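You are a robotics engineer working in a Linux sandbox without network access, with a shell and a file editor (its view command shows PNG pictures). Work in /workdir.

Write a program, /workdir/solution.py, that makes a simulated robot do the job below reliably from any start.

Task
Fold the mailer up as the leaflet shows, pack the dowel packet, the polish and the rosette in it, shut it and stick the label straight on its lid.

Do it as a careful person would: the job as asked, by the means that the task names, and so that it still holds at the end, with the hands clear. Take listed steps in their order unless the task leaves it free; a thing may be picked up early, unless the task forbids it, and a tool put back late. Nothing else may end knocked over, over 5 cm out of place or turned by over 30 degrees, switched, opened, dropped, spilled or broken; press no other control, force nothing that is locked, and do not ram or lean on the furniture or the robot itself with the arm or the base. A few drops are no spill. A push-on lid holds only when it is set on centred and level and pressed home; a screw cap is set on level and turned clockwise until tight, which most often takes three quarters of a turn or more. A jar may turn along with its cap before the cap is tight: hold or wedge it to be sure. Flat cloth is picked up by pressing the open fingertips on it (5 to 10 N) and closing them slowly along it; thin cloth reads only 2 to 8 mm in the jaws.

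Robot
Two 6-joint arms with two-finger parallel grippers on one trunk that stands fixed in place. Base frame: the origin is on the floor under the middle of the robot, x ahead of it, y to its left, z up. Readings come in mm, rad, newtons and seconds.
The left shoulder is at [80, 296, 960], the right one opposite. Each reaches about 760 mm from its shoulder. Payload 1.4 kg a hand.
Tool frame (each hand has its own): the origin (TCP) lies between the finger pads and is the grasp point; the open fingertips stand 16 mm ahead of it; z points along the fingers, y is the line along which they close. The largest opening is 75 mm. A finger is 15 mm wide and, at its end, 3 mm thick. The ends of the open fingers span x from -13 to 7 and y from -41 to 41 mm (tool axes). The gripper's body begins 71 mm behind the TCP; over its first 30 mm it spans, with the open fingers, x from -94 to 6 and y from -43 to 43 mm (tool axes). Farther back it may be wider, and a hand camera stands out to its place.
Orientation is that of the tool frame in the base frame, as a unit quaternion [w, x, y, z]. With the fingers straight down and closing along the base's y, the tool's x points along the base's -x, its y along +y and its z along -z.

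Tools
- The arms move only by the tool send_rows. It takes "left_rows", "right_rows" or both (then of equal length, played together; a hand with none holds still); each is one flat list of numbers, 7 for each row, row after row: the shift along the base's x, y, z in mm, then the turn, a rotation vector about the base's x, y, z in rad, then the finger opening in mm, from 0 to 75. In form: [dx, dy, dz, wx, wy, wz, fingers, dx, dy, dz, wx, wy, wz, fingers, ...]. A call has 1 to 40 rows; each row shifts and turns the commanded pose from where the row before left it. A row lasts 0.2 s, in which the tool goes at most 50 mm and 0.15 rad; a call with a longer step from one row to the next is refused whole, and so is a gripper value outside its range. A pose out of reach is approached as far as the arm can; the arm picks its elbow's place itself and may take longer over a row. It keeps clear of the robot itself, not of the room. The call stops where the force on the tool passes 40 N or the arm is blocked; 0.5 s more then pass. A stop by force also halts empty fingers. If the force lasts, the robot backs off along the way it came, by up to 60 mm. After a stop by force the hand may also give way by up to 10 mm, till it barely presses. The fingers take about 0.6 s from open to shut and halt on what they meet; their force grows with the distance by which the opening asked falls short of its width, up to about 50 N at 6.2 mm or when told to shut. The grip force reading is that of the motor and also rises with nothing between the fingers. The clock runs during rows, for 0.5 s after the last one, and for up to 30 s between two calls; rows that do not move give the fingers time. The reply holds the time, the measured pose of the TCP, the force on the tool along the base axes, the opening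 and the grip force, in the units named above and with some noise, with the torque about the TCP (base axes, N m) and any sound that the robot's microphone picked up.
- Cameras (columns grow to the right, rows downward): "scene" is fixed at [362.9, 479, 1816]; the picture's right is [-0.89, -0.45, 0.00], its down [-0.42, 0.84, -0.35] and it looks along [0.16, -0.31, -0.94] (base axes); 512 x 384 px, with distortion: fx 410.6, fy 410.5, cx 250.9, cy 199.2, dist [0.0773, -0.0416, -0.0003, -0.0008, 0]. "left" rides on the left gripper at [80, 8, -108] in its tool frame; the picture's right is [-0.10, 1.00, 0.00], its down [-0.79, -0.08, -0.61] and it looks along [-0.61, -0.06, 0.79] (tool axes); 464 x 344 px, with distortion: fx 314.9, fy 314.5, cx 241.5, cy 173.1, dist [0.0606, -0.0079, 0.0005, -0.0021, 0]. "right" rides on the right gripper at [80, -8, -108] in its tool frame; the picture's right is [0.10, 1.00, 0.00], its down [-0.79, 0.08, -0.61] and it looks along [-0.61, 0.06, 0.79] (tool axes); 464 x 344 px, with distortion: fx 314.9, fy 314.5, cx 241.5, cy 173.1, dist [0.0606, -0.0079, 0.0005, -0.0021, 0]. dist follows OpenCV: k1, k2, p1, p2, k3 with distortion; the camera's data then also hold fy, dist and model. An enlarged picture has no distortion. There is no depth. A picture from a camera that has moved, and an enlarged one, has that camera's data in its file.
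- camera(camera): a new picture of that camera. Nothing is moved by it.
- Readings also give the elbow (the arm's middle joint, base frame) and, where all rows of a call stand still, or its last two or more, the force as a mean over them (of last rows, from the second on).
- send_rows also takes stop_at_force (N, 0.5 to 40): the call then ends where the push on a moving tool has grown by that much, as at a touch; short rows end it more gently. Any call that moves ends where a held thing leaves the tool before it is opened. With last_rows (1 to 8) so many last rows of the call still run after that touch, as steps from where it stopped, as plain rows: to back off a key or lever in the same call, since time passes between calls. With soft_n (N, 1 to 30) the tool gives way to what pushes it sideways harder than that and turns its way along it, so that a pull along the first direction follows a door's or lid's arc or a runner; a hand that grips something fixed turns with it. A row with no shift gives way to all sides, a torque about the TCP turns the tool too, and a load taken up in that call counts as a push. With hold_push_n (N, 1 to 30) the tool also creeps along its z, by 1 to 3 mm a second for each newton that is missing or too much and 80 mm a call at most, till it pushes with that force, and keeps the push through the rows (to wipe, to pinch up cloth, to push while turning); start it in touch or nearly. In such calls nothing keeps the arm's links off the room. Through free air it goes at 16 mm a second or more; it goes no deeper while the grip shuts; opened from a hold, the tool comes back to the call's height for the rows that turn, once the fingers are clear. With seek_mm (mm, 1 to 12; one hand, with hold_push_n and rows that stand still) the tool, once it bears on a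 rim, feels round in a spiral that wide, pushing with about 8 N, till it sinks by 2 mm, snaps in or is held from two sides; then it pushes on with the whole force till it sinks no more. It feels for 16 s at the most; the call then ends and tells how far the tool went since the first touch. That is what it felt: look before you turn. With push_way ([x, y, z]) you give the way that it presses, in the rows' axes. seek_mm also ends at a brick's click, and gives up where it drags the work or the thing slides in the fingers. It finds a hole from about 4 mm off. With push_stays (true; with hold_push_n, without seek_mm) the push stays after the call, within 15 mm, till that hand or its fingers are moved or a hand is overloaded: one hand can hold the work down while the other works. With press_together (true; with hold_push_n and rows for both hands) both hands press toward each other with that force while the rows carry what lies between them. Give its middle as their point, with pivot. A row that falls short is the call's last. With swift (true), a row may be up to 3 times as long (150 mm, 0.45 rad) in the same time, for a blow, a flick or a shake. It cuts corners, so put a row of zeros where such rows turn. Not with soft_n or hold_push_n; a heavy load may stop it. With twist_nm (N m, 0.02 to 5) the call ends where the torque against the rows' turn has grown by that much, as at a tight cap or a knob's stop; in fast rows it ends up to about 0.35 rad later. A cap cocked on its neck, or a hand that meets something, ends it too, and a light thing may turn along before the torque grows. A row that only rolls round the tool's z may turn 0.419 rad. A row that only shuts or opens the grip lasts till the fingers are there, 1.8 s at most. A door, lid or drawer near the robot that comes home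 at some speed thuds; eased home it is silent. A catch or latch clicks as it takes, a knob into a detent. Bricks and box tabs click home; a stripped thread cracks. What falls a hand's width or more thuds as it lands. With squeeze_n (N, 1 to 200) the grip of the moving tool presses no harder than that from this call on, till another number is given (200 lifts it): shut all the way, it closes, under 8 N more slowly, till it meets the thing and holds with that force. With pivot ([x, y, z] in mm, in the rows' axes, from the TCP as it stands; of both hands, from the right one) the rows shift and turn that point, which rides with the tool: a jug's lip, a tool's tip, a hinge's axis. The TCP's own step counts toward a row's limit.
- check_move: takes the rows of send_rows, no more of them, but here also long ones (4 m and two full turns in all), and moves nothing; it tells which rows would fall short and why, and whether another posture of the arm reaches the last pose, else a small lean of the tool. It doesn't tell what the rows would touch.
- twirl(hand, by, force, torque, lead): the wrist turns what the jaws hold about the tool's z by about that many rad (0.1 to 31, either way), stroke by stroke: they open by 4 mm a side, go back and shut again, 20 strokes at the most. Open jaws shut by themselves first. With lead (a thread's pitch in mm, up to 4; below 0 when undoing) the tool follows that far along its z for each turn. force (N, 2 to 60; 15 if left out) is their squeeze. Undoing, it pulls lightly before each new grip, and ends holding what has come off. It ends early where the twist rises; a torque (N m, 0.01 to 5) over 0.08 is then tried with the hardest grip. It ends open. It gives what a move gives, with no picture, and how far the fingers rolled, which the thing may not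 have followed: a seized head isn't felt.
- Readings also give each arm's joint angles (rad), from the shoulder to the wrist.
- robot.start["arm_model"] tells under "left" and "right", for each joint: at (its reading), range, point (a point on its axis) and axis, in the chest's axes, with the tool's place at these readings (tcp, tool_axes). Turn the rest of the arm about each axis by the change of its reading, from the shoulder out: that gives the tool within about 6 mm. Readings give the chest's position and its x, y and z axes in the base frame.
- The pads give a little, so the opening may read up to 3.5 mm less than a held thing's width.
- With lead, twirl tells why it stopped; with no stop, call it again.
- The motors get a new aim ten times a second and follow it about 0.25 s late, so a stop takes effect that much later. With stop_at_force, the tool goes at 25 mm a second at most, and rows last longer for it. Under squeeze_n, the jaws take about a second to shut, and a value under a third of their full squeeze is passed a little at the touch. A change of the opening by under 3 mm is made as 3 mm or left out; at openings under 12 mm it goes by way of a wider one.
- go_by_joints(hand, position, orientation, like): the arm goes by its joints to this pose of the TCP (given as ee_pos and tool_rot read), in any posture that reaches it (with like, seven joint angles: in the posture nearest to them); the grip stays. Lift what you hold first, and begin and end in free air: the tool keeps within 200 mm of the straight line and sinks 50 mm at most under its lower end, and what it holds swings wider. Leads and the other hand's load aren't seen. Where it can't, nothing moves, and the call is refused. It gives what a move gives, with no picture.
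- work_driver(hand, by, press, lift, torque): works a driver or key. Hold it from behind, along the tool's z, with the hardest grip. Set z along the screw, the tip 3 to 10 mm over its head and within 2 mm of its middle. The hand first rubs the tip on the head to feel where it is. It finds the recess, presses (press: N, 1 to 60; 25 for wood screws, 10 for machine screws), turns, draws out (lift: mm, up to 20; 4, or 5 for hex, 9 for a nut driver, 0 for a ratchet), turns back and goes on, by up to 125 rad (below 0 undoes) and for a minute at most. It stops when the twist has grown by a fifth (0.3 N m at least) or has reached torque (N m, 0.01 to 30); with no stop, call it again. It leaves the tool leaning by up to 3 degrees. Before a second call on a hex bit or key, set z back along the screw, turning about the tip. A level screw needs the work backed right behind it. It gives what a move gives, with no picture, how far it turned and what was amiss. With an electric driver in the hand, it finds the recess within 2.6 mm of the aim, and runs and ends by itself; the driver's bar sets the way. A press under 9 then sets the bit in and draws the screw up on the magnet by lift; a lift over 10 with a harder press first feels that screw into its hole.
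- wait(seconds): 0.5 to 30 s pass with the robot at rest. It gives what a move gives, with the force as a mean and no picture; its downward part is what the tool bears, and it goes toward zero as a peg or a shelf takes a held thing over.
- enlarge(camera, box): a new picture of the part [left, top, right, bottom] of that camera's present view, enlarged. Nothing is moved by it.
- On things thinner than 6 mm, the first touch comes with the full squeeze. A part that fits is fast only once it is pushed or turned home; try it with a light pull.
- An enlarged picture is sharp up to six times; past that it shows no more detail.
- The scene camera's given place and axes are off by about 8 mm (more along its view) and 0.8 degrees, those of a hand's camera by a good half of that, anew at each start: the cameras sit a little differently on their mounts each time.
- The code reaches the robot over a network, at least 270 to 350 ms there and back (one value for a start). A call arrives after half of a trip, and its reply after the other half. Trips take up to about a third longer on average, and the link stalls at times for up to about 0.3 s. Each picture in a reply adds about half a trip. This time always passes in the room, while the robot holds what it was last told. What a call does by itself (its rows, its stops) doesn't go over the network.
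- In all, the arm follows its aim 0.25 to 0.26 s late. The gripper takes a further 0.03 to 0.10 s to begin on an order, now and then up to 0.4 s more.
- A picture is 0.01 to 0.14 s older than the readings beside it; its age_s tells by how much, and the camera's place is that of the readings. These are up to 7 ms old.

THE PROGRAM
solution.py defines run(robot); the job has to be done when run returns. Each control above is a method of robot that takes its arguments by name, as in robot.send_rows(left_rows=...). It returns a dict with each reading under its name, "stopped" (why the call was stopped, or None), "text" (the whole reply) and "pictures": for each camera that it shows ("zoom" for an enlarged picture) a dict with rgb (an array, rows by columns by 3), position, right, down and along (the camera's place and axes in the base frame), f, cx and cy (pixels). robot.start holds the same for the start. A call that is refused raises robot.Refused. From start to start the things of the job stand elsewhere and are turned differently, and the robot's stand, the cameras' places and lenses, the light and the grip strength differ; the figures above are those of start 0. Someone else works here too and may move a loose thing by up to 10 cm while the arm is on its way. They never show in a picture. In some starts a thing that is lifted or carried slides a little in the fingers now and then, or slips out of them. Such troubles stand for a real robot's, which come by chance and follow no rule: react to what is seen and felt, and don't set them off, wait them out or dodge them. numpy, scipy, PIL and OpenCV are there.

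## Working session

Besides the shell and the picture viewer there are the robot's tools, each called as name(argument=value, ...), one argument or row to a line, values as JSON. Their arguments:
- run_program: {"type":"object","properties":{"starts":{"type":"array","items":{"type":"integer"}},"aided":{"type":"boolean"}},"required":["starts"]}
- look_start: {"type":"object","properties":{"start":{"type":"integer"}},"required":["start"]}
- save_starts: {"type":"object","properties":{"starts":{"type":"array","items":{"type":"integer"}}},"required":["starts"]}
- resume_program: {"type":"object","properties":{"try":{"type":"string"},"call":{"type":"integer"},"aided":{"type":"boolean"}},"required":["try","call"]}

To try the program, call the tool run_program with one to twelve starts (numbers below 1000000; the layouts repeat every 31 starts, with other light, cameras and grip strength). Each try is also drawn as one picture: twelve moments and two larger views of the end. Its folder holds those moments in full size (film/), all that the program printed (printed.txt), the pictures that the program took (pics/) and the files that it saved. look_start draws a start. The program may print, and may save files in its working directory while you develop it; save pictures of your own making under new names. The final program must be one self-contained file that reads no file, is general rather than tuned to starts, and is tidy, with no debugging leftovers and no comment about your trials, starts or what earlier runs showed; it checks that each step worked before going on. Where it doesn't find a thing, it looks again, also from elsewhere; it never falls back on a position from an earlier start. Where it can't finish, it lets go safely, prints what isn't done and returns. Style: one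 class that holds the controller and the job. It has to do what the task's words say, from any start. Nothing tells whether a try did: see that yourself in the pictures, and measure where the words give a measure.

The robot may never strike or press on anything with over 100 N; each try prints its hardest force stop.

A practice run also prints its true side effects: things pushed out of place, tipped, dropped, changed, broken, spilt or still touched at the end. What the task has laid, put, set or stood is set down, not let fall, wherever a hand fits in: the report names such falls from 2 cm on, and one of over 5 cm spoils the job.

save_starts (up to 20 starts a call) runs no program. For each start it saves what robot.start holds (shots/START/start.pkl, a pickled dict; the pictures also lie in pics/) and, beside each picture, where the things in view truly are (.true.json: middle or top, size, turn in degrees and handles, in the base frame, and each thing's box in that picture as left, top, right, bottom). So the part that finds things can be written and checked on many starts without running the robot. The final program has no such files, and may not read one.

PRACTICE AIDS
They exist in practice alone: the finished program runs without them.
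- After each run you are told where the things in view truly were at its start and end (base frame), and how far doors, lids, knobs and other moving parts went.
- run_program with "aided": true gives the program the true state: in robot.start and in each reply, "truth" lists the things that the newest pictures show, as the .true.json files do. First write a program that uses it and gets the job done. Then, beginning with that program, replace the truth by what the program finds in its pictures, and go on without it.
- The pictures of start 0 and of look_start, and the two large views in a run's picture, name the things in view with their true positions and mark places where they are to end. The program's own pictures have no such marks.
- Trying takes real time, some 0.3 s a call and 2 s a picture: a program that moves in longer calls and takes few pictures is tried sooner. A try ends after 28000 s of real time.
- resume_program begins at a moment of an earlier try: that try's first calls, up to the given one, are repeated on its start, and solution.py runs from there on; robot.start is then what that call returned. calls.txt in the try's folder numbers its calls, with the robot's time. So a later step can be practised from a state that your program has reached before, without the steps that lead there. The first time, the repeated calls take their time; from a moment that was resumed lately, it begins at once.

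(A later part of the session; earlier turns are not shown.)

```bash
cd /workdir/dev; wc -l src/*.py; cat /tmp/dry1/out.txt | cut -c1-200 | tail -40; ps aux | grep -E "dry|mon" | head; ls /workdir/runs | tail -15
```

```text
   459 src/10_head.py
   380 src/20_arm.py
   250 src/30_vision.py
   153 src/40_find.py
   154 src/45_inspect.py
   258 src/50_plan.py
   350 src/60_fold.py
   324 src/70_do.py
   306 src/80_job.py
  2634 total
4  @2[433, 194, -111]  ltfw:l -10  rtfw:l 9 FAIL there is no place at which the hands reach the mailer ['fold_once', 'relocate']  | 194s cpu 49
7   ltfw:l -8 FAIL there is no place at which the hands reach the mailer ['fold_once', 'relocate']  | 76s cpu 21
12   ltfw:l -8 FAIL there is no place at which the hands reach the mailer ['fold_once', 'relocate']  | 77s cpu 21
16  @1[415, 254, -166]  ltfw:l 8  rtfw:l 11  ltl:r 11 @1[490, 59, -368]  rtbw:l -7 @0[490, 59, -368]  rtfw:r -20 @2[325, 239, -271]  titlbe:r -3  titlfe:r 8  titrbe:l 11  titrfe:l 11  stbwu:r 8  stfwu
17  @1[461, 136, -11]  ltfw:l 0  rtfw:r 13  ltl:l 13 @1[551, 196, 34]  rtbw:l 9  rtfw:r -5  titlfe:r -2 @2[461, 211, -93]  titlbe:l -1  titrbe:r 10  titrfe:r 13  stbwu:r 11  stfwu:l 11  ltlow:l 8  ctl
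18  @1[450, 153, -13]  ltfw:l 0  rtfw:r 14  ltl:l 12  rtbw:l 0  rtfw:r 0 @1[360, 183, 70]  titlbe:r -5  titlfe:r 10  titrbe:l 13  titrfe:l 11  stbwu:l 10  stfwu:r 7  ltlow:r 13  ctlow:r 4  ltrow:l 11 
19   ltfw:l -11  rtfw:l 7 FAIL there is no place at which the hands reach the mailer ['fold_once', 'relocate']  | 144s cpu 30
20  @1[467, 63, -10]  ltfw:l -8  rtfw:r 14  ltl:l 13  rtbw:l -3  rtfw:r 3 @2[347, 168, -78]  titlbe:l -1  titlfe:l 9  titrbe:r 10  titrfe:r 14  stbwu:r 12  stfwu:l 2  ltlow:l -3  ltrow:r 9  ctrow:r 9 
21  @1[512, 137, -4]  ltfw:l -4  rtfw:r 13  ltl:l 10  rtbw:l -1  rtfw:r -4 @3[392, 32, -102]  titlbe:l -1  titlfe:l 13  titrbe:r 8  titrfe:r 14  stbwu:l 13  stfwu:r 12  ltlow:l 11  ctlow:l 9  ltrow:r 
22   ltfw:l 9  rtfw:l 9  ltl:r 13  rtbw:r 8  rtfw:l -4  titrfe:l 0 @2[430, 125, 264]  titlbe:l 5  titlfe:l 14  titrbe:r 8  stbwu:r 12  stfwu:r 11  ltlow:l 11  ctlow:l 9  ltrow:r 11  ctrow:r -0  rtlow:
23   ltfw:l -9  rtfw:l 6 FAIL there is no place at which the hands reach the mailer ['fold_once', 'relocate']  | 146s cpu 27
24  @1[480, 202, -211]  ltfw:l 9  rtfw:l 5  ltl:r 15 @2[510, 127, -316]  rtbw:l 6  rtfw:r -9  titlbe:r -4  titlfe:r 9 @2[435, 142, -474]  titrbe:r 9  titrfe:r 14  stbwu:r 12  stfwu:l 12  ltlow:l 10  c
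25   ltfw:l 1 @1[413, 209, 8]  rtfw:r 10  ltl:l 12  rtbw:l -2  rtfw:r -4 @1[338, 239, 98]  titlbe:r -1  titlfe:r 10  titrbe:l 2  titrfe:l 12  stbwu:r 13  stfwu:l 4  ltlow:r 11  ltrow:l 1  ctrow:l -7 @
26  @1[459, 86, -15]  ltfw:l -2  rtfw:r 13  ltl:l 11  rtbw:l 4  rtfw:r 1 @1[369, 191, 97]  titlbe:r 5  titlfe:r 10  titrbe:l 11  titrfe:l 12  stbwu:r 13  stfwu:l -0  ltlow:r 11  ltrow:l 10  ctrow:l 0 
27  @2[461, 292, 52]  ltfw:l 2 @1[416, 262, 14]  rtfw:r 9  ltl:l 9 @1[446, 262, -8]  rtbw:l -8  rtfw:r -8 @1[446, 337, 74]  titlbe:r 3
root     16548  0.5  0.0      0     0 ?        I    22:37   0:14 [kdamond.0]
agent    16673  0.0  0.1   5392  4148 ?        S    22:40   0:00 sh /workdir/dev/mon.sh
agent    17573  0.0  0.0   4320  2672 ?        S    23:22   0:00 grep -E dry|mon
087_start20
088_start20
089_start20
090_start20
091_start0
091_start1
091_start11
091_start13
091_start14
091_start2
091_start3
091_start5
091_start6
091_start8
091_start9
```

```bash
cd /workdir/dev; cat src/10_head.py; cat src/20_arm.py
```

```text
"""Fold a mailer from its flat blank, pack three things in it, shut it and label it.

Units are mm, N and degrees; joint angles are in rad. Poses are those of the true fingertips. The box's own frame
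has its origin under the middle of the base, x to the right of the box, y toward the lid and z up.
"""
import re
from collections import Counter
from functools import partial
from itertools import product

import cv2
import numpy as np
from scipy.ndimage import distance_transform_edt, map_coordinates, uniform_filter1d
from scipy.optimize import least_squares
from scipy.sparse import csr_matrix
from scipy.sparse.csgraph import dijkstra
from scipy.spatial import cKDTree
from scipy.spatial.distance import cdist
from scipy.spatial.transform import Rotation

TABLE = 740.0
CARD = 3.0
X, Y, Z = np.eye(3)
MIDDLE = np.array([450.0, 150.0, TABLE])

SIDES = {"left": -1, "right": 1}
OTHER = {"left": "right", "right": "left"}
JOINTS = [0, 1, 3, 4, 5, 6]
TIP = np.array([-1.0, 0.0, 16.0])
DOWN = np.diag([-1.0, 1.0, -1.0])
FRICTION = np.radians([0.36, 1.45, 0.95, 0.85, 0.9, 0.78])
# Spread of the commanded pose (shift, turn) and of the joints' friction: at first, and what each move adds.
DOUBT = np.r_[[3.0] * 3, [0.008] * 3, 0.25 * FRICTION]
DRIFT = np.r_[[0.25] * 3, [0.0004] * 3, 0.015 * FRICTION]
DEADBAND = np.radians([0.05, 0.05, 0.07, 0.1, 0.1, 0.3])
PLAY = np.radians([0.2, 0.08, 0.05, 0.06, 0.1, 0.09])
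STIFFNESS = np.array([80e3, 80e3, 80e3, 11e3, 11e3, 11e3])
# An arm counts as blocked if its command lies much farther off than this.
MOST_LAG = 138.0
# Spread of an arm's errors: joint zeros, foot shift and tilt, camera shift and turn, sag, link lengths.
ARM_ERRORS = np.r_[0.015, 0.03, 0.03, 0.04, 0.04, 0.05, [10.0] * 3, 0.006, 0.012, 0.005, [4.5] * 3, [0.007] * 3,
                   0.002, 0.002, 0.01, [3.0] * 4]
ARM_USUAL = np.r_[np.zeros(10), -0.022, np.zeros(10), -5, 0, -2, -3]

# Balls that cover a hand, from the fingertips back: x, y, z from the tips, the finger they ride on, radius.
HAND = np.array([(x, s * y, z, s, r) for x, y, z, r in
                 [(0, 1, -5, 6), (-1, 2, -17, 7), (-13, 2, -20, 7), (-4, 5, -38, 10), (-24, 5, -40, 10),
                  (-7, 9, -60, 13), (-30, 9, -60, 13), (-50, 9, -66, 13),
                  (-10, 12, -80, 15), (-44, 12, -80, 15), (-78, 12, -82, 15)] for s in (-1, 1)]
                + [(x, y, -101, 0, 17) for x in (-9, -44, -78) for y in (-40, -14, 14, 40)]
                + [(-44, 0, -140, 0, 36), (-44, 0, -182, 0, 38), (8, 0, -135, 0, 14), (35, 0, -133, 0, 13),
                   (58, 0, -130, 0, 13), (84, 0, -127, 0, 26)], float)
# Points along the four edges of a finger, from the tip of its pad.
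FINGER = np.array([(x, y, -back) for back in np.arange(0, 56, 1.5)
                   for x in (7, -7 - 0.75 * back) for y in (0, np.interp(back, (0, 2, 28, 58), (1.5, 3, 7, 19)))])
# Balls along the links: link, part of its length, offset toward the wrist's motor, radius.
ARM = [(2, 1.0, 64, 44), (2, 0.5, 14, 44), (1, 1.0, 0, 46), (1, 0.8, 0, 42), (1, 0.6, 0, 46), (1, 0.4, 0, 52),
       (1, 0.2, 0, 54), (1, 0.0, 0, 56), (0, 0.6, 0, 60), (0, 0.25, 0, 60)]
RADII = np.r_[HAND[:, 4], [ball[3] for ball in ARM]]
UPPER_ARM = len(RADII) - 2
# How much nearer each ball may come to the card and the table while the fingers work on them.
TOUCH = np.r_[[60] * 6, [16] * 16, np.zeros(len(RADII) - 22)]

# The blank's right half: parent, a point on the hinge, the way out from the hinge, outline.
HALF_BLANK = {
    "base": (None, (0, 0), (0, 1), [(0, -51.6), (93.2, -51.6), (93.2, 51.6), (0, 51.6)]),
    "front wall": ("base", (0, -51.6), (0, -1),
                   [(0, -93), (5.2, -94.4), (9.1, -98.2), (10.5, -103.8), (89.7, -103.8), (89.7, -51.6), (0, -51.6)]),
    "back wall": ("base", (0, 51.6), (0, 1), [(0, 51.6), (89.7, 51.6), (89.7, 104.6), (0, 104.6)]),
    "lid": ("back wall", (0, 104.6), (0, 1), [(0, 104.6), (81.5, 104.6), (81.5, 204), (0, 204)]),
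    "tuck": ("lid", (0, 204), (0, 1),
             [(0, 204), (77, 204), (77, 229.5), (75.6, 237), (70.7, 245.3), (63, 250.2), (55, 251.7), (0, 251.7)]),
    "front ear": ("front wall", (89.7, -72), (1, 0),
                  [(89.7, -101.8), (111, -100.4), (135.5, -85.8), (135.5, -58.3), (131.5, -54), (89.7, -54)]),
    "back ear": ("back wall", (89.7, 72), (1, 0),
                 [(89.7, 54.7), (131.5, 54.7), (135.7, 58.5), (135.7, 86), (111, 100.6), (89.7, 102.3)]),
    "wing": ("lid", (81.5, 137), (1, 0), [(81.5, 107), (88.5, 108.3), (96.5, 112), (104.5, 118.5), (112, 127.5),
                                          (125.4, 149.5), (125.4, 182.5), (81.5, 197.5)]),
    "outer wall": ("base", (93.2, 0), (1, 0),
                   [(93.2, -51.6), (100, -52.6), (146.2, -52.6), (146.2, 52.4), (100, 52.4), (93.2, 51.6)]),
    "wall top": ("outer wall", (146.2, 0), (1, 0), [(146.2, -48.8), (153.15, -48.4), (153.15, 48.4), (146.2, 48.8)]),
    "inner wall": ("wall top", (153.15, 0), (1, 0), [(153.15, -48.4), (202, -45.7), (202, -9), (204.4, -8),
                                                     (204.4, 8), (202, 9), (202, 45.7), (153.15, 48.4)]),
}
# For some panels: the last one in their row, the row's length, and how far out it is pushed once it stands upright.
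ROWS = {"front wall": ("front wall", 52.2, 39), "back wall": ("tuck", 200.1, 80),
        "left outer wall": ("left inner wall", 108.8, 84), "right outer wall": ("right inner wall", 108.8, 84)}
LID_FLAPS = ("tuck", "left wing", "right wing")
SLOT = (83.6, 88.0, 10.7)
# A crease gives way at this moment for each mm of its length, and keeps a share of the angle beyond its give.
CREASE, KEEPS, GIVE = 0.75, 0.64, 14.0
CLAMP = 26.0
BALANCE = np.array([0.0, 52.0, 0.0])

# The things to pack: length, width (0 if round), height.
THINGS = {"dowel packet": (56, 36, 20), "polish": (45, 0, 18), "rosette": (42, 0, 18)}
SPOTS = {"dowel packet": (0, -15), "polish": (39, 22), "rosette": (-39, 22)}
LABEL = (60.0, 80.0)
# Where the label's middle goes, and how far it stands out from the fingertips that hold it.
LABEL_SPOT = np.array([25.0, 2.0, 56.0])
OVERHANG = 66.0
FEEDER = (120.0, 118.0, 75.0)
# How an edge shows: against what is not card, against other card, or by the dashes of its cut flutes.
BARE, SHADE, FLUTES = range(3)
CELL = 4.0
GRID = np.stack(np.meshgrid(np.arange(120, 1000, CELL), np.arange(-680, 760, CELL), [TABLE], indexing="ij"), -1)[:, :, 0]


def vec(*a):
    return np.array(a, float)


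def unit(v):
    return v / np.linalg.norm(v, axis=-1, keepdims=True)


def exp(v):
    return cv2.Rodrigues(np.asarray(v, float))[0]


def log(R):
    w = 0.5 * vec(R[2, 1] - R[1, 2], R[0, 2] - R[2, 0], R[1, 0] - R[0, 1])
    s, c = np.linalg.norm(w), 0.5 * (np.trace(R) - 1)
    if s < 1e-4:
        return w if c > 0 else cv2.Rodrigues(R)[0].ravel()
    return w * np.arctan2(s, c) / s


def turn(axis, degrees):
    return exp(np.asarray(axis) * np.radians(degrees))


def cos(degrees):
    return np.cos(np.radians(degrees))


def sin(degrees):
    return np.sin(np.radians(degrees))


def heading(v):
    return np.degrees(np.arctan2(v[1], v[0]))


def wrap(degrees, period=360):
    return (degrees + period / 2) % period - period / 2


def cross(a, b):
    return np.stack([a[..., 1] * b[..., 2] - a[..., 2] * b[..., 1], a[..., 2] * b[..., 0] - a[..., 0] * b[..., 2],
                     a[..., 0] * b[..., 1] - a[..., 1] * b[..., 0]], -1)


def dot(a, b):
    return (a * b).sum(-1)


def tool_axes(along, across):
    """Axes of a hand whose fingers point one way and close as nearly as they can along another."""
    z = unit(np.asarray(along, float))
    y = unit(across - z * (z @ across))
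    return np.array([cross(y, z), y, z]).T


def pusher(push, tilt, lean, flip):
    """Axes of a hand that closes along a level way; its tips tilt ahead along that way and lean to its left."""
    tilted = turn(cross(Z, push), -tilt)
    return tool_axes(tilted @ turn(push, lean) @ -Z, flip * tilted @ push)


def grip_pose(foot, heading, lean):
    """Where the fingertips are, and the hand's axes, when it grips a thing that stands at a place."""
    R = turn(Z, heading) @ pusher(X, 0, lean, -1)
    return foot + 13 * Z + 6 * R[:, 2], R


def leaning(rng, most, count):
    """Random axes of a hand that points down or leans by up to so much."""
    angles = rng.uniform((0, 0, -180), (360, most, 180), (count, 3))
    return Rotation.from_euler("ZYZ", angles, degrees=True).as_matrix() @ DOWN


def reaching(foot, tips):
    """Axes of a hand that leans out from its arm's foot as suits the reach to these places."""
    out = (tips - foot)[..., :2]
    tilt = np.interp(np.linalg.norm(out, axis=-1), (250, 450, 680), (0, -22, -52))
    return Rotation.from_euler("ZY", np.stack([heading(out.T), tilt], -1), degrees=True).as_matrix() @ DOWN


def levers(tcp, R, points, axes):
    """How far the hand's weight hangs out from the shoulder, the elbow and the wrist."""
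    return cross(tcp + R @ vec(-40, 0, -120) - points[1:4], axes[1:4])[:, 2]


def line(a, b, step):
    """Postures along the straight way from one to another."""
    n = int(np.abs((b - a) * [1.3, 1.3, 1.1, 0.8, 0.8, 0.6]).max() / step) + 1
    return a + (b - a) * (np.arange(n)[:, None] + 1) / n


def camera_axes(pic):
    u, _, vt = np.linalg.svd(np.array([pic["right"], pic["down"], pic["along"]], float).T)
    return u @ vt


def pixel(d, pic):
    """Pixels of points given in the camera's own axes."""
    z = np.maximum(d[..., 2], 1.0)
    x, y = d[..., 0] / z, d[..., 1] / z
    k = pic.get("dist", np.zeros(5))
    r2 = np.minimum(x * x + y * y, 2.0)
    m = 1 + k[0] * r2 + k[1] * r2 * r2
    return np.stack([pic["f"] * (x * m + 2 * k[2] * x * y + k[3] * (r2 + 2 * x * x)) + pic["cx"],
                     pic.get("fy", pic["f"]) * (y * m + k[2] * (r2 + 2 * y * y) + 2 * k[3] * x * y) + pic["cy"]], -1)


def project(points, pic):
    return pixel((points - pic["at"]) @ pic["R"], pic)


def rays(uv, pic):
    """Unit rays through pixels, in the base frame."""
    d = np.zeros(np.shape(uv)[:-1] + (3,)) + Z
    for _ in range(4):
        d[..., :2] += (uv - pixel(d, pic)) / pic["f"]
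    return unit(d) @ pic["R"].T


def sample(image, uv, outside=0.0):
    return map_coordinates(image, np.moveaxis(uv[..., ::-1], -1, 0), order=1, cval=outside)


def on_plane(uv, pic, z):
    """Where the rays through pixels meet a level plane."""
    d = rays(np.asarray(uv, float), pic)
    return pic["at"] + d * ((z - pic["at"][2]) / np.minimum(d[..., 2], -1e-3))[..., None]


def blobs(mask):
    """Outlines of the separate parts of a mask."""
    found = cv2.findContours(mask.astype(np.uint8), cv2.RETR_EXTERNAL, cv2.CHAIN_APPROX_NONE)[0]
    return [contour[:, 0] for contour in found if len(contour) > 12]


def filled(shape, polygon):
    return cv2.fillPoly(np.zeros(shape, np.uint8), [np.round(polygon).astype(np.int32)], 1) > 0


def hull(points):
    return cv2.convexHull(np.asarray(points, np.float32))[:, 0]


def block(middle, size, yaw=0.0):
    """Points through a box, or a disc if it has no width, that stands at a place on the table."""
    length, width, height = size
    if width:
        plan = np.array(list(product(*(np.linspace(-a / 2, a / 2, int(a / 10) + 2) for a in (length, width)))))
    else:
        plan = np.array([(r * cos(a), r * sin(a)) for r in (length / 5, length / 2) for a in range(0, 360, 20)])
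    points = [np.c_[plan, np.full(len(plan), z)] for z in np.linspace(0, height, int(height / 12) + 2)]
    return np.concatenate(points) @ turn(Z, yaw).T + vec(middle[0], middle[1], TABLE)


def disc(radius):
    return cv2.getStructuringElement(cv2.MORPH_ELLIPSE, (2 * radius + 1,) * 2)


def blank_panels():
    """Each panel's hinge, its map (4 pixels a mm), and points over its face and along its rim."""
    panels = {}
    for part, (parent, hinge, way, outline) in HALF_BLANK.items():
        outline = np.array(outline, float)
        if way[0] == 0:
            layouts = [(part, parent, 1, np.r_[outline, outline[::-1] * [-1, 1]])]
        else:
            layouts = [(f"{side} {part}", parent if parent in panels else f"{side} {parent}", s, outline[::s] * [s, 1])
                       for side, s in SIDES.items()]
        for name, mother, s, polygon in layouts:
            polygon = polygon[(polygon[:, 0] != 0) | (part == "front wall") & (polygon[:, 1] < -60)]
            loops = [polygon] + [vec((a, -SLOT[2]), (a, SLOT[2]), (b, SLOT[2]), (b, -SLOT[2]))
                                 for a, b in (SLOT[:2], (-SLOT[1], -SLOT[0])) if part == "base"]
            rim, normals = [], []
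            for loop in loops:
                for a, b in zip(loop, np.roll(loop, -1, 0)):
                    length = np.linalg.norm(b - a)
                    count = int((length - 1) / 4)
                    for u in (np.arange(count) + 0.5) / max(count, 1):
                        rim.append([*(a + (b - a) * (1.5 + u * (length - 3)) / length), CARD / 2])
                        normals.append([(b - a)[1] / length, (a - b)[0] / length, 0])
            corner = polygon.min(0) - 1
            image = np.zeros((4 * (np.ptp(polygon, axis=0) + 2)).astype(int)[::-1], np.uint8)
            cv2.fillPoly(image, [np.round(4 * (loop - corner)).astype(np.int32) for loop in loops], 1)
            face = np.argwhere(image[14::28, 14::28])[:, ::-1] * 7 + 3.5 + corner
            out = vec(s * way[0], way[1], 0)
            panels[name] = dict(parent=mother, hinge=vec(s * hinge[0], hinge[1], CARD / 2), out=out, axis=cross(out, Z),
                                corner=corner, map=image, rim=np.array(rim), normals=np.array(normals),
                                points=np.r_[rim, np.c_[face, np.full(len(face), CARD / 2)]],
                                chain=[name] + (panels[mother]["chain"] if mother else []))
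            reach = (polygon - panels[name]["hinge"][:2]) @ out[:2]
            panels[name]["moment"] = CREASE * np.ptp(polygon[reach < 1] @ cross(out, Z)[:2])
    return panels


def over(name, points):
    """Which points, given in the flat blank's frame, lie over or under a panel."""
    panel = PANELS[name]
    size = np.array(panel["map"].shape[::-1])
    u, v = np.clip(4 * (points[:, :2] - panel["corner"]) + 0.5, 0, size - 1).astype(int).T
    return panel["map"][v, u] > 0


PANELS = blank_panels()
NAMES = list(PANELS)
# All points along the panels' rims: their panels, their ways out, and which lie on a cut, not on a crease.
RIM, OUTWARD = (np.concatenate([PANELS[name][key] for name in NAMES]) for key in ("rim", "normals"))
OWNER = np.repeat(np.arange(len(NAMES)), [len(PANELS[name]["rim"]) for name in NAMES])
CUT = ~np.any([over(name, RIM + 0.7 * OUTWARD) for name in NAMES], 0)
# The panel of each of the card's points.
SOURCE = np.repeat(np.arange(len(NAMES)), [len(PANELS[name]["points"]) for name in NAMES])
# For each crease, the panels that it carries.
RIDES = {name: np.array([name in PANELS[other]["chain"] for other in NAMES]) for name in NAMES}


def panel_frames(angles):
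    """For each panel, the turn and shift that take it from the flat blank to its folded place."""
< truncated lines 326-576 >
... > 5:
            raise Failure(f"the {hand} hand cannot reach {np.round(tip)}")
        return q

    def joints(self, hand):
        """The motors' angles, steadied with the reading of the TCP."""
        q = np.array(self.now[hand + "_joint angles"], float)[JOINTS]
        p, _, points, axes = self.forward(hand, q)
        J = cross(axes, p - points).T
        return q + J.T @ np.linalg.solve(J @ J.T + 200 ** 2 * np.eye(3), self.now[hand + "_ee_pos"] - p)

    def links(self, hand):
        return self.joints(hand) - PLAY * self.way[hand]

    def pose(self, hand):
        return self.true_pose(hand, self.links(hand))[:2]

    def goal(self, hand):
        return self.true_pose(hand, self.aim[hand])[:2]

    def width(self, hand):
        return self.now[hand + "_gripper_width"]

    # ---------------------------------------------------------------- motion

    def call(self, name, **args):
        try:
            reply = getattr(self.robot, name)(**args)
        except self.robot.Refused as refusal:
            self.aim = {hand: self.links(hand) for hand in SIDES}
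            raise Failure(f"the robot refused a call ({refusal})") from None
        if "left_ee_pos" in reply:
            self.now = reply
            self.clicks += "click" in reply["text"]
        return reply

    def play(self, hand, plan, **options):
        """Send a list of (commanded joint angles, opening); tells whether the hand got to its end."""
        for first in range(0, len(plan), 40):
            commands, openings = zip((self.command[hand], None), *plan[first:first + 40])
            poses = [self.forward(hand, command)[:2] for command in commands]
            rows = [float(value) for (p0, R0), (p1, R1), opening in zip(poses, poses[1:], openings[1:])
                    for value in (*(p1 - p0), *log(R1 @ R0.T), opening)]
            reply = self.call("send_rows", **{hand + "_rows": rows}, **options)
            self.command[hand], self.grip[hand] = commands[-1], openings[-1]
            if reply["stopped"]:
                # A stop makes both arms slack, so one that was pressing has to press again.
                other = OTHER[hand]
                command, aim = self.command[other], self.aim[other]
                self.resync(hand)
                self.resync(other)
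                if np.abs(command - aim).max() > 0.07:
                    self.aim[other] = aim
                    self.play(other, [(q, self.grip[other]) for q in np.linspace(self.command[other], command, 10)[1:]])
                return False
            if short := re.search(r"out of reach.*?row (\d+).*?short by ([\d.]+) mm", reply["text"]):
                row = int(short[1])
                share = min(float(short[2]) / (np.linalg.norm(poses[row][0] - poses[row - 1][0]) + 0.1), 1)
                self.resync(hand)
                self.command[hand] = commands[row] + (commands[row - 1] - commands[row]) * share
                return False
        return True

    def resync(self, hand):
        self.command[hand], self.aim[hand] = self.joints(hand), self.links(hand)
        self.doubt[hand][:6, :6] += np.diag((4 * DOUBT[:6]) ** 2)

    def burden(self, hand, q):
        """How the joints' friction scales with the weight that they bear in a posture."""
        return np.r_[1, (0.05, 0.6, 0.85) + np.abs(levers(*self.forward(hand, q))) / (400, 700, 330), 1, 1]

    def track(self, hand, path):
        """Commands that take the joints along (angles, opening, force), ahead of their friction, and ease out."""
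        plan, last, at = [], self.command[hand], self.links(hand)
        lead = np.clip((last - at) / (self.friction[hand] * self.burden(hand, at) + PLAY), -1, 1)
        for q, grip, force in path:
            friction, moves = self.friction[hand] * self.burden(hand, q), np.abs(q - at) > DEADBAND
            self.way[hand] = np.where(moves, np.sign(q - at), self.way[hand])
            lead, at = np.where(moves, self.way[hand], lead), np.where(moves, q, at)
            steps = [at + lead * (friction + PLAY)]
            if force is not None:
                J = self.true_pose(hand, q)[2][:3]
                give = J.T @ force / STIFFNESS
                give += np.where(np.abs(q - self.aim[hand]) > 4e-4, lead, np.tanh(give / 0.005)) * (friction + PLAY)
                steps = [q + give * MOST_LAG / max(np.linalg.norm(J @ give), MOST_LAG)]
            if not plan and np.abs(steps[0] - q + self.aim[hand] - last).max() > 0.01:
                steps.insert(0, steps[0] - q + self.aim[hand])
            for step in steps:
                (p0, R0), (p1, R1) = self.forward(hand, last)[:2], self.forward(hand, step)[:2]
                n = int(max(np.linalg.norm(p1 - p0) / 46, np.linalg.norm(log(R1 @ R0.T)) / 0.135)) + 1
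                plan += [(last + (step - last) * (i + 1) / n, grip) for i in range(n)]
                last = step
            self.aim[hand] = q
        before = plan[-2][0] if len(plan) > 1 else self.command[hand]
        return plan[:-1] + [(before + share * (last - before), plan[-1][1]) for share in (0.55, 0.85, 1, 1)]

    def learn_friction(self, hand, before, most=np.inf):
        """After a move through free air, the joints' lags show their friction and where the command truly stands.

        If the hand ends more than so many mm off its goal, it is the command that is in doubt."""
        if np.linalg.norm(self.pose(hand)[0] - self.goal(hand)[0]) > most:
            self.doubt[hand][:6, :6] += np.diag((10 * DOUBT[:6]) ** 2)
        q, way = self.joints(hand), self.way[hand]
        burden, inverse = way * self.burden(hand, q), np.linalg.inv(self.true_pose(hand, q)[2])
        surplus = self.command[hand] - q - burden * self.friction[hand]
        k = (np.abs(q - before) > 0.002) | (way * surplus > 0)
        H, P = np.c_[inverse, np.diag(burden)][k], self.doubt[hand] + np.diag(DRIFT ** 2)
        noise = inverse[k] * (DOUBT[:6] / 3) ** 2 @ inverse[k].T + 0.0025 ** 2 * np.eye(k.sum())
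        gain = P @ H.T @ np.linalg.inv(H @ P @ H.T + noise)
        change = gain @ surplus[k]
        self.command[hand], self.doubt[hand] = self.command[hand] - inverse @ change[:6], P - gain @ H @ P
        self.friction[hand] = np.clip(self.friction[hand] + change[6:], 0.4 * FRICTION, 2 * FRICTION)

    def trace(self, hand, stops, step):
        """Joint path along straight lines through stops of (tip, axes, opening, force); None keeps a value."""
        q, grip, path = self.aim[hand], self.grip[hand], []
        p0, R0 = self.goal(hand)
        for stop in stops:
            p1, R1, opening, force = (*stop, None, None, None)[:4]
            p1, R1 = p0 if p1 is None else p1, R0 if R1 is None else R1
            start, grip = grip, grip if opening is None else float(opening)
            spin = log(R1 @ R0.T)
            n = int(max(np.linalg.norm(p1 - p0) / step, np.linalg.norm(spin) / min(0.12, step / 100),
                        abs(grip - start) / (2 * step))) + 1
            for u in (np.arange(n) + 1) / n:
                q = self.inverse(hand, p0 + (p1 - p0) * u, exp(spin * u) @ R0, q)
                path.append((q, start + (grip - start) * u, force))
            p0, R0 = p1, R1
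        return path

    def move(self, hand, *stops, step=15.0, exact=None, rest=0, **options):
        """Go through some stops; tells whether nothing stopped the hand."""
        before, error, plan = self.joints(hand), self.error(hand), self.track(hand, self.trace(hand, stops, step))
        free = self.play(hand, plan + plan[-1:] * (1 if exact else rest), **options)
        return free and (not exact or self.error(hand) < error + 11 and self.settle(hand, before, exact))

    def error(self, hand):
        (p, R), (goal, axes) = self.pose(hand), self.goal(hand)
        return np.linalg.norm(np.r_[p - goal, 50 * log(R @ axes.T)])

    def settle(self, hand, before, exact):
        """Correct a move till the tips are within so many mm of their goal; if they are held up, take that back."""
        friction, doubt, shift = self.friction[hand], self.doubt[hand].copy(), 0
        for again in (True, True, True, False):
            command = self.command[hand]
            self.learn_friction(hand, before)
            before, shift = self.joints(hand), shift + command - self.command[hand]
            if self.error(hand) < (exact if again else exact + 3):
                return True
            if not again:
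                self.friction[hand], self.doubt[hand], self.command[hand] = friction, doubt, self.command[hand] + shift
            if not self.play(hand, self.track(hand, [(self.aim[hand], self.grip[hand], None)])):
                break
        self.note("NOT SETTLED", hand, self.error(hand))
        return False

    def map_room(self, without=None):
        """Work out how far each place over the table is from all that stands on it, but for the mailer."""
        groups = [thing["points"] for name, thing in self.things.items() if name != without]
        index = np.round((np.concatenate([self.clutter, self.feeder, *groups]) - GRID[0, 0]) / (2 * CELL)).astype(int)
        free = np.ones((*GRID[::2, ::2].shape[:2], 64), bool)
        free[tuple(index[((index >= 0) & (index < free.shape)).all(1)].T)] = free[-1, -1, -1] = False
        self.room = 2 * CELL * distance_transform_edt(free).astype(np.float32) - 2

    def clearance(self, points):
        """How far points are from the robot's stand and from the things on the table."""
        x, y, z = np.moveaxis(points, -1, 0)
        plate = np.hypot(np.maximum(x - 182, 0), np.maximum(z - 865, 0))
        feet = np.hypot(np.maximum(np.hypot(x - 60, np.abs(y) - 300) - 76, 0), np.maximum(z - 985, 0))
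        index = np.moveaxis(points - GRID[0, 0], -1, 0) / (2 * CELL)
        return np.min([plate, feet, map_coordinates(self.room, index, order=1, mode="nearest")], 0)

    def gaps(self, balls, card=None, place=None, other=None, touch=0.0):
        """Each ball's distance from the table, the card, the robot's body, the other things and the other arm."""
        gap = np.hypot(np.maximum(balls[..., 2] - TABLE, 0), np.maximum(self.edge - balls[..., 0], 0))
        if card is not None:
            M, origin = box_frame(place)
            gap = np.minimum(gap, card.query((balls - origin) @ M, distance_upper_bound=100)[0] - CARD / 2)
        gap += touch
        gap[..., :UPPER_ARM] = np.minimum(gap[..., :UPPER_ARM], self.clearance(balls[..., :UPPER_ARM, :]))
        if other is not None:
            gap = np.minimum(gap, (cdist(balls.reshape(-1, 3), other) - RADII).min(1).reshape(gap.shape))
        return gap - RADII

    def surroundings(self, hand):
        other = self.balls(OTHER[hand], self.links(OTHER[hand]), self.width(OTHER[hand]))
        card = None if self.place is None else cKDTree(card_points(self.angles))
        return card, self.place, other

    def free_route(self, hand, goal, opening, load, wanted):
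        """Postures that lead to a goal round whatever is in the way: two trees grow toward each other."""
        start, around = self.aim[hand], self.surroundings(hand)
        low, high = self.chain[hand]["range"].T + [[0.1], [-0.1]]
        low[2] += 0.45

        def spare(q):
            return self.gaps(self.balls(hand, q, opening), *around) - load * (np.arange(len(RADII)) < 2)

        def advance(a, b):
            q = line(a, b, 0.035)
            needs = [np.minimum(gap + 40 * np.abs(q - end).max(1)[:, None], margin) for end, gap in ends]
            blocked = (spare(q) < np.minimum(*needs)).any(1)
            return np.r_[[a], q][blocked.argmax() * 3 // 4] if blocked.any() else b

        def backed(q, scatter):
            _, R, J = self.true_pose(hand, q)
            shift = self.rng.random(2) @ [Z, -R[:, 2]] + self.rng.normal(0, 0.25, 3)
            return q + scatter * np.clip(np.linalg.solve(J, np.r_[70 * shift, self.rng.normal(0, 0.06, 3)]), -0.6, 0.6)

        ends, trees = [(end, spare(end) - 1.5) for end in (start, goal)], ([[start]], [[goal]])
        for i in range(900):
            margin = np.interp(i, (100, 500), (wanted, 11))
            if i % 4 < 2:
                tree = trees[1 - i % 2]
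                target = backed(tree[self.rng.integers(len(tree))][-1], min(i, 1))
            else:
                target = start + (goal - start) * self.rng.random() + self.rng.normal((0, -0.4, 0, 0.25, 0, 0), 0.3)
            target, halves = np.clip(target, low, high), []
            for tree in trees[::1 if i % 2 else -1]:
                route = min(tree, key=lambda route: np.abs(route[-1] - target).sum())
                halves.append(route + [advance(route[-1], target)])
                target = halves[-1][-1]
                if np.abs(target - route[-1]).max() > 0.02:
                    tree.append(halves[-1])
            if np.array_equal(halves[0][-1], halves[1][-1]):
                route, short = (halves[0] + halves[1][-2::-1])[::1 if i % 2 else -1], [start]
                while len(route) > 1:
                    skip = next((n for n in range(len(route) - 1, 1, -1) if advance(route[0], route[n]) is route[n]), 1)
                    route = route[skip:]
                    short.append(route[0])
                return short
        raise Failure(f"the {hand} arm finds no free way")

    def travel(self, hand, goal, opening=None, load=0.0):
        """Go by the joints through free air; a load reaches that far round the fingertips."""
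        opening = self.grip[hand] if opening is None else opening
        for margin in (25, 45, 60):
            route = self.free_route(hand, goal, opening, load, margin)
            self.away = [other for other in self.away if other != hand] + [hand]
            path = [(q, opening, None) for a, b in zip(route, route[1:]) for q in line(a, b, 0.075)]
            plan, before = self.track(hand, path), self.joints(hand)
            empty = self.width(hand) < self.grip[hand] + 3
            if self.play(hand, plan + plan[-1:], **dict(squeeze_n=200) if empty else {}):
                return self.learn_friction(hand, before, 25)
        raise Failure(f"the {hand} arm met something on its way")

    def go(self, hand, tip, R, opening=None, load=0.0):
        self.travel(hand, self.inverse(hand, tip, R), opening, load)

    def park(self, *hands):
        """Take these hands aside, the one that moved last first."""
        for hand in [hand for hand in self.away[::-1] if hand in hands]:
            out = vec(0.45, -0.9 * SIDES[hand], 0)
            aside = self.chain[hand]["foot"] + 270 * out, turn(Z, heading(out)) @ DOWN
            try:
                self.go(hand, *aside)
            except Failure:
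                tip, R = self.pose(hand)
                self.move(hand, (tip + 35 * (Z - R[:, 2]),), step=8)
                self.go(hand, *aside)
            self.away.remove(hand)
            self.fix[hand][6:9] -= self.corrected[hand]
            self.corrected[hand] = 0 * Z
```

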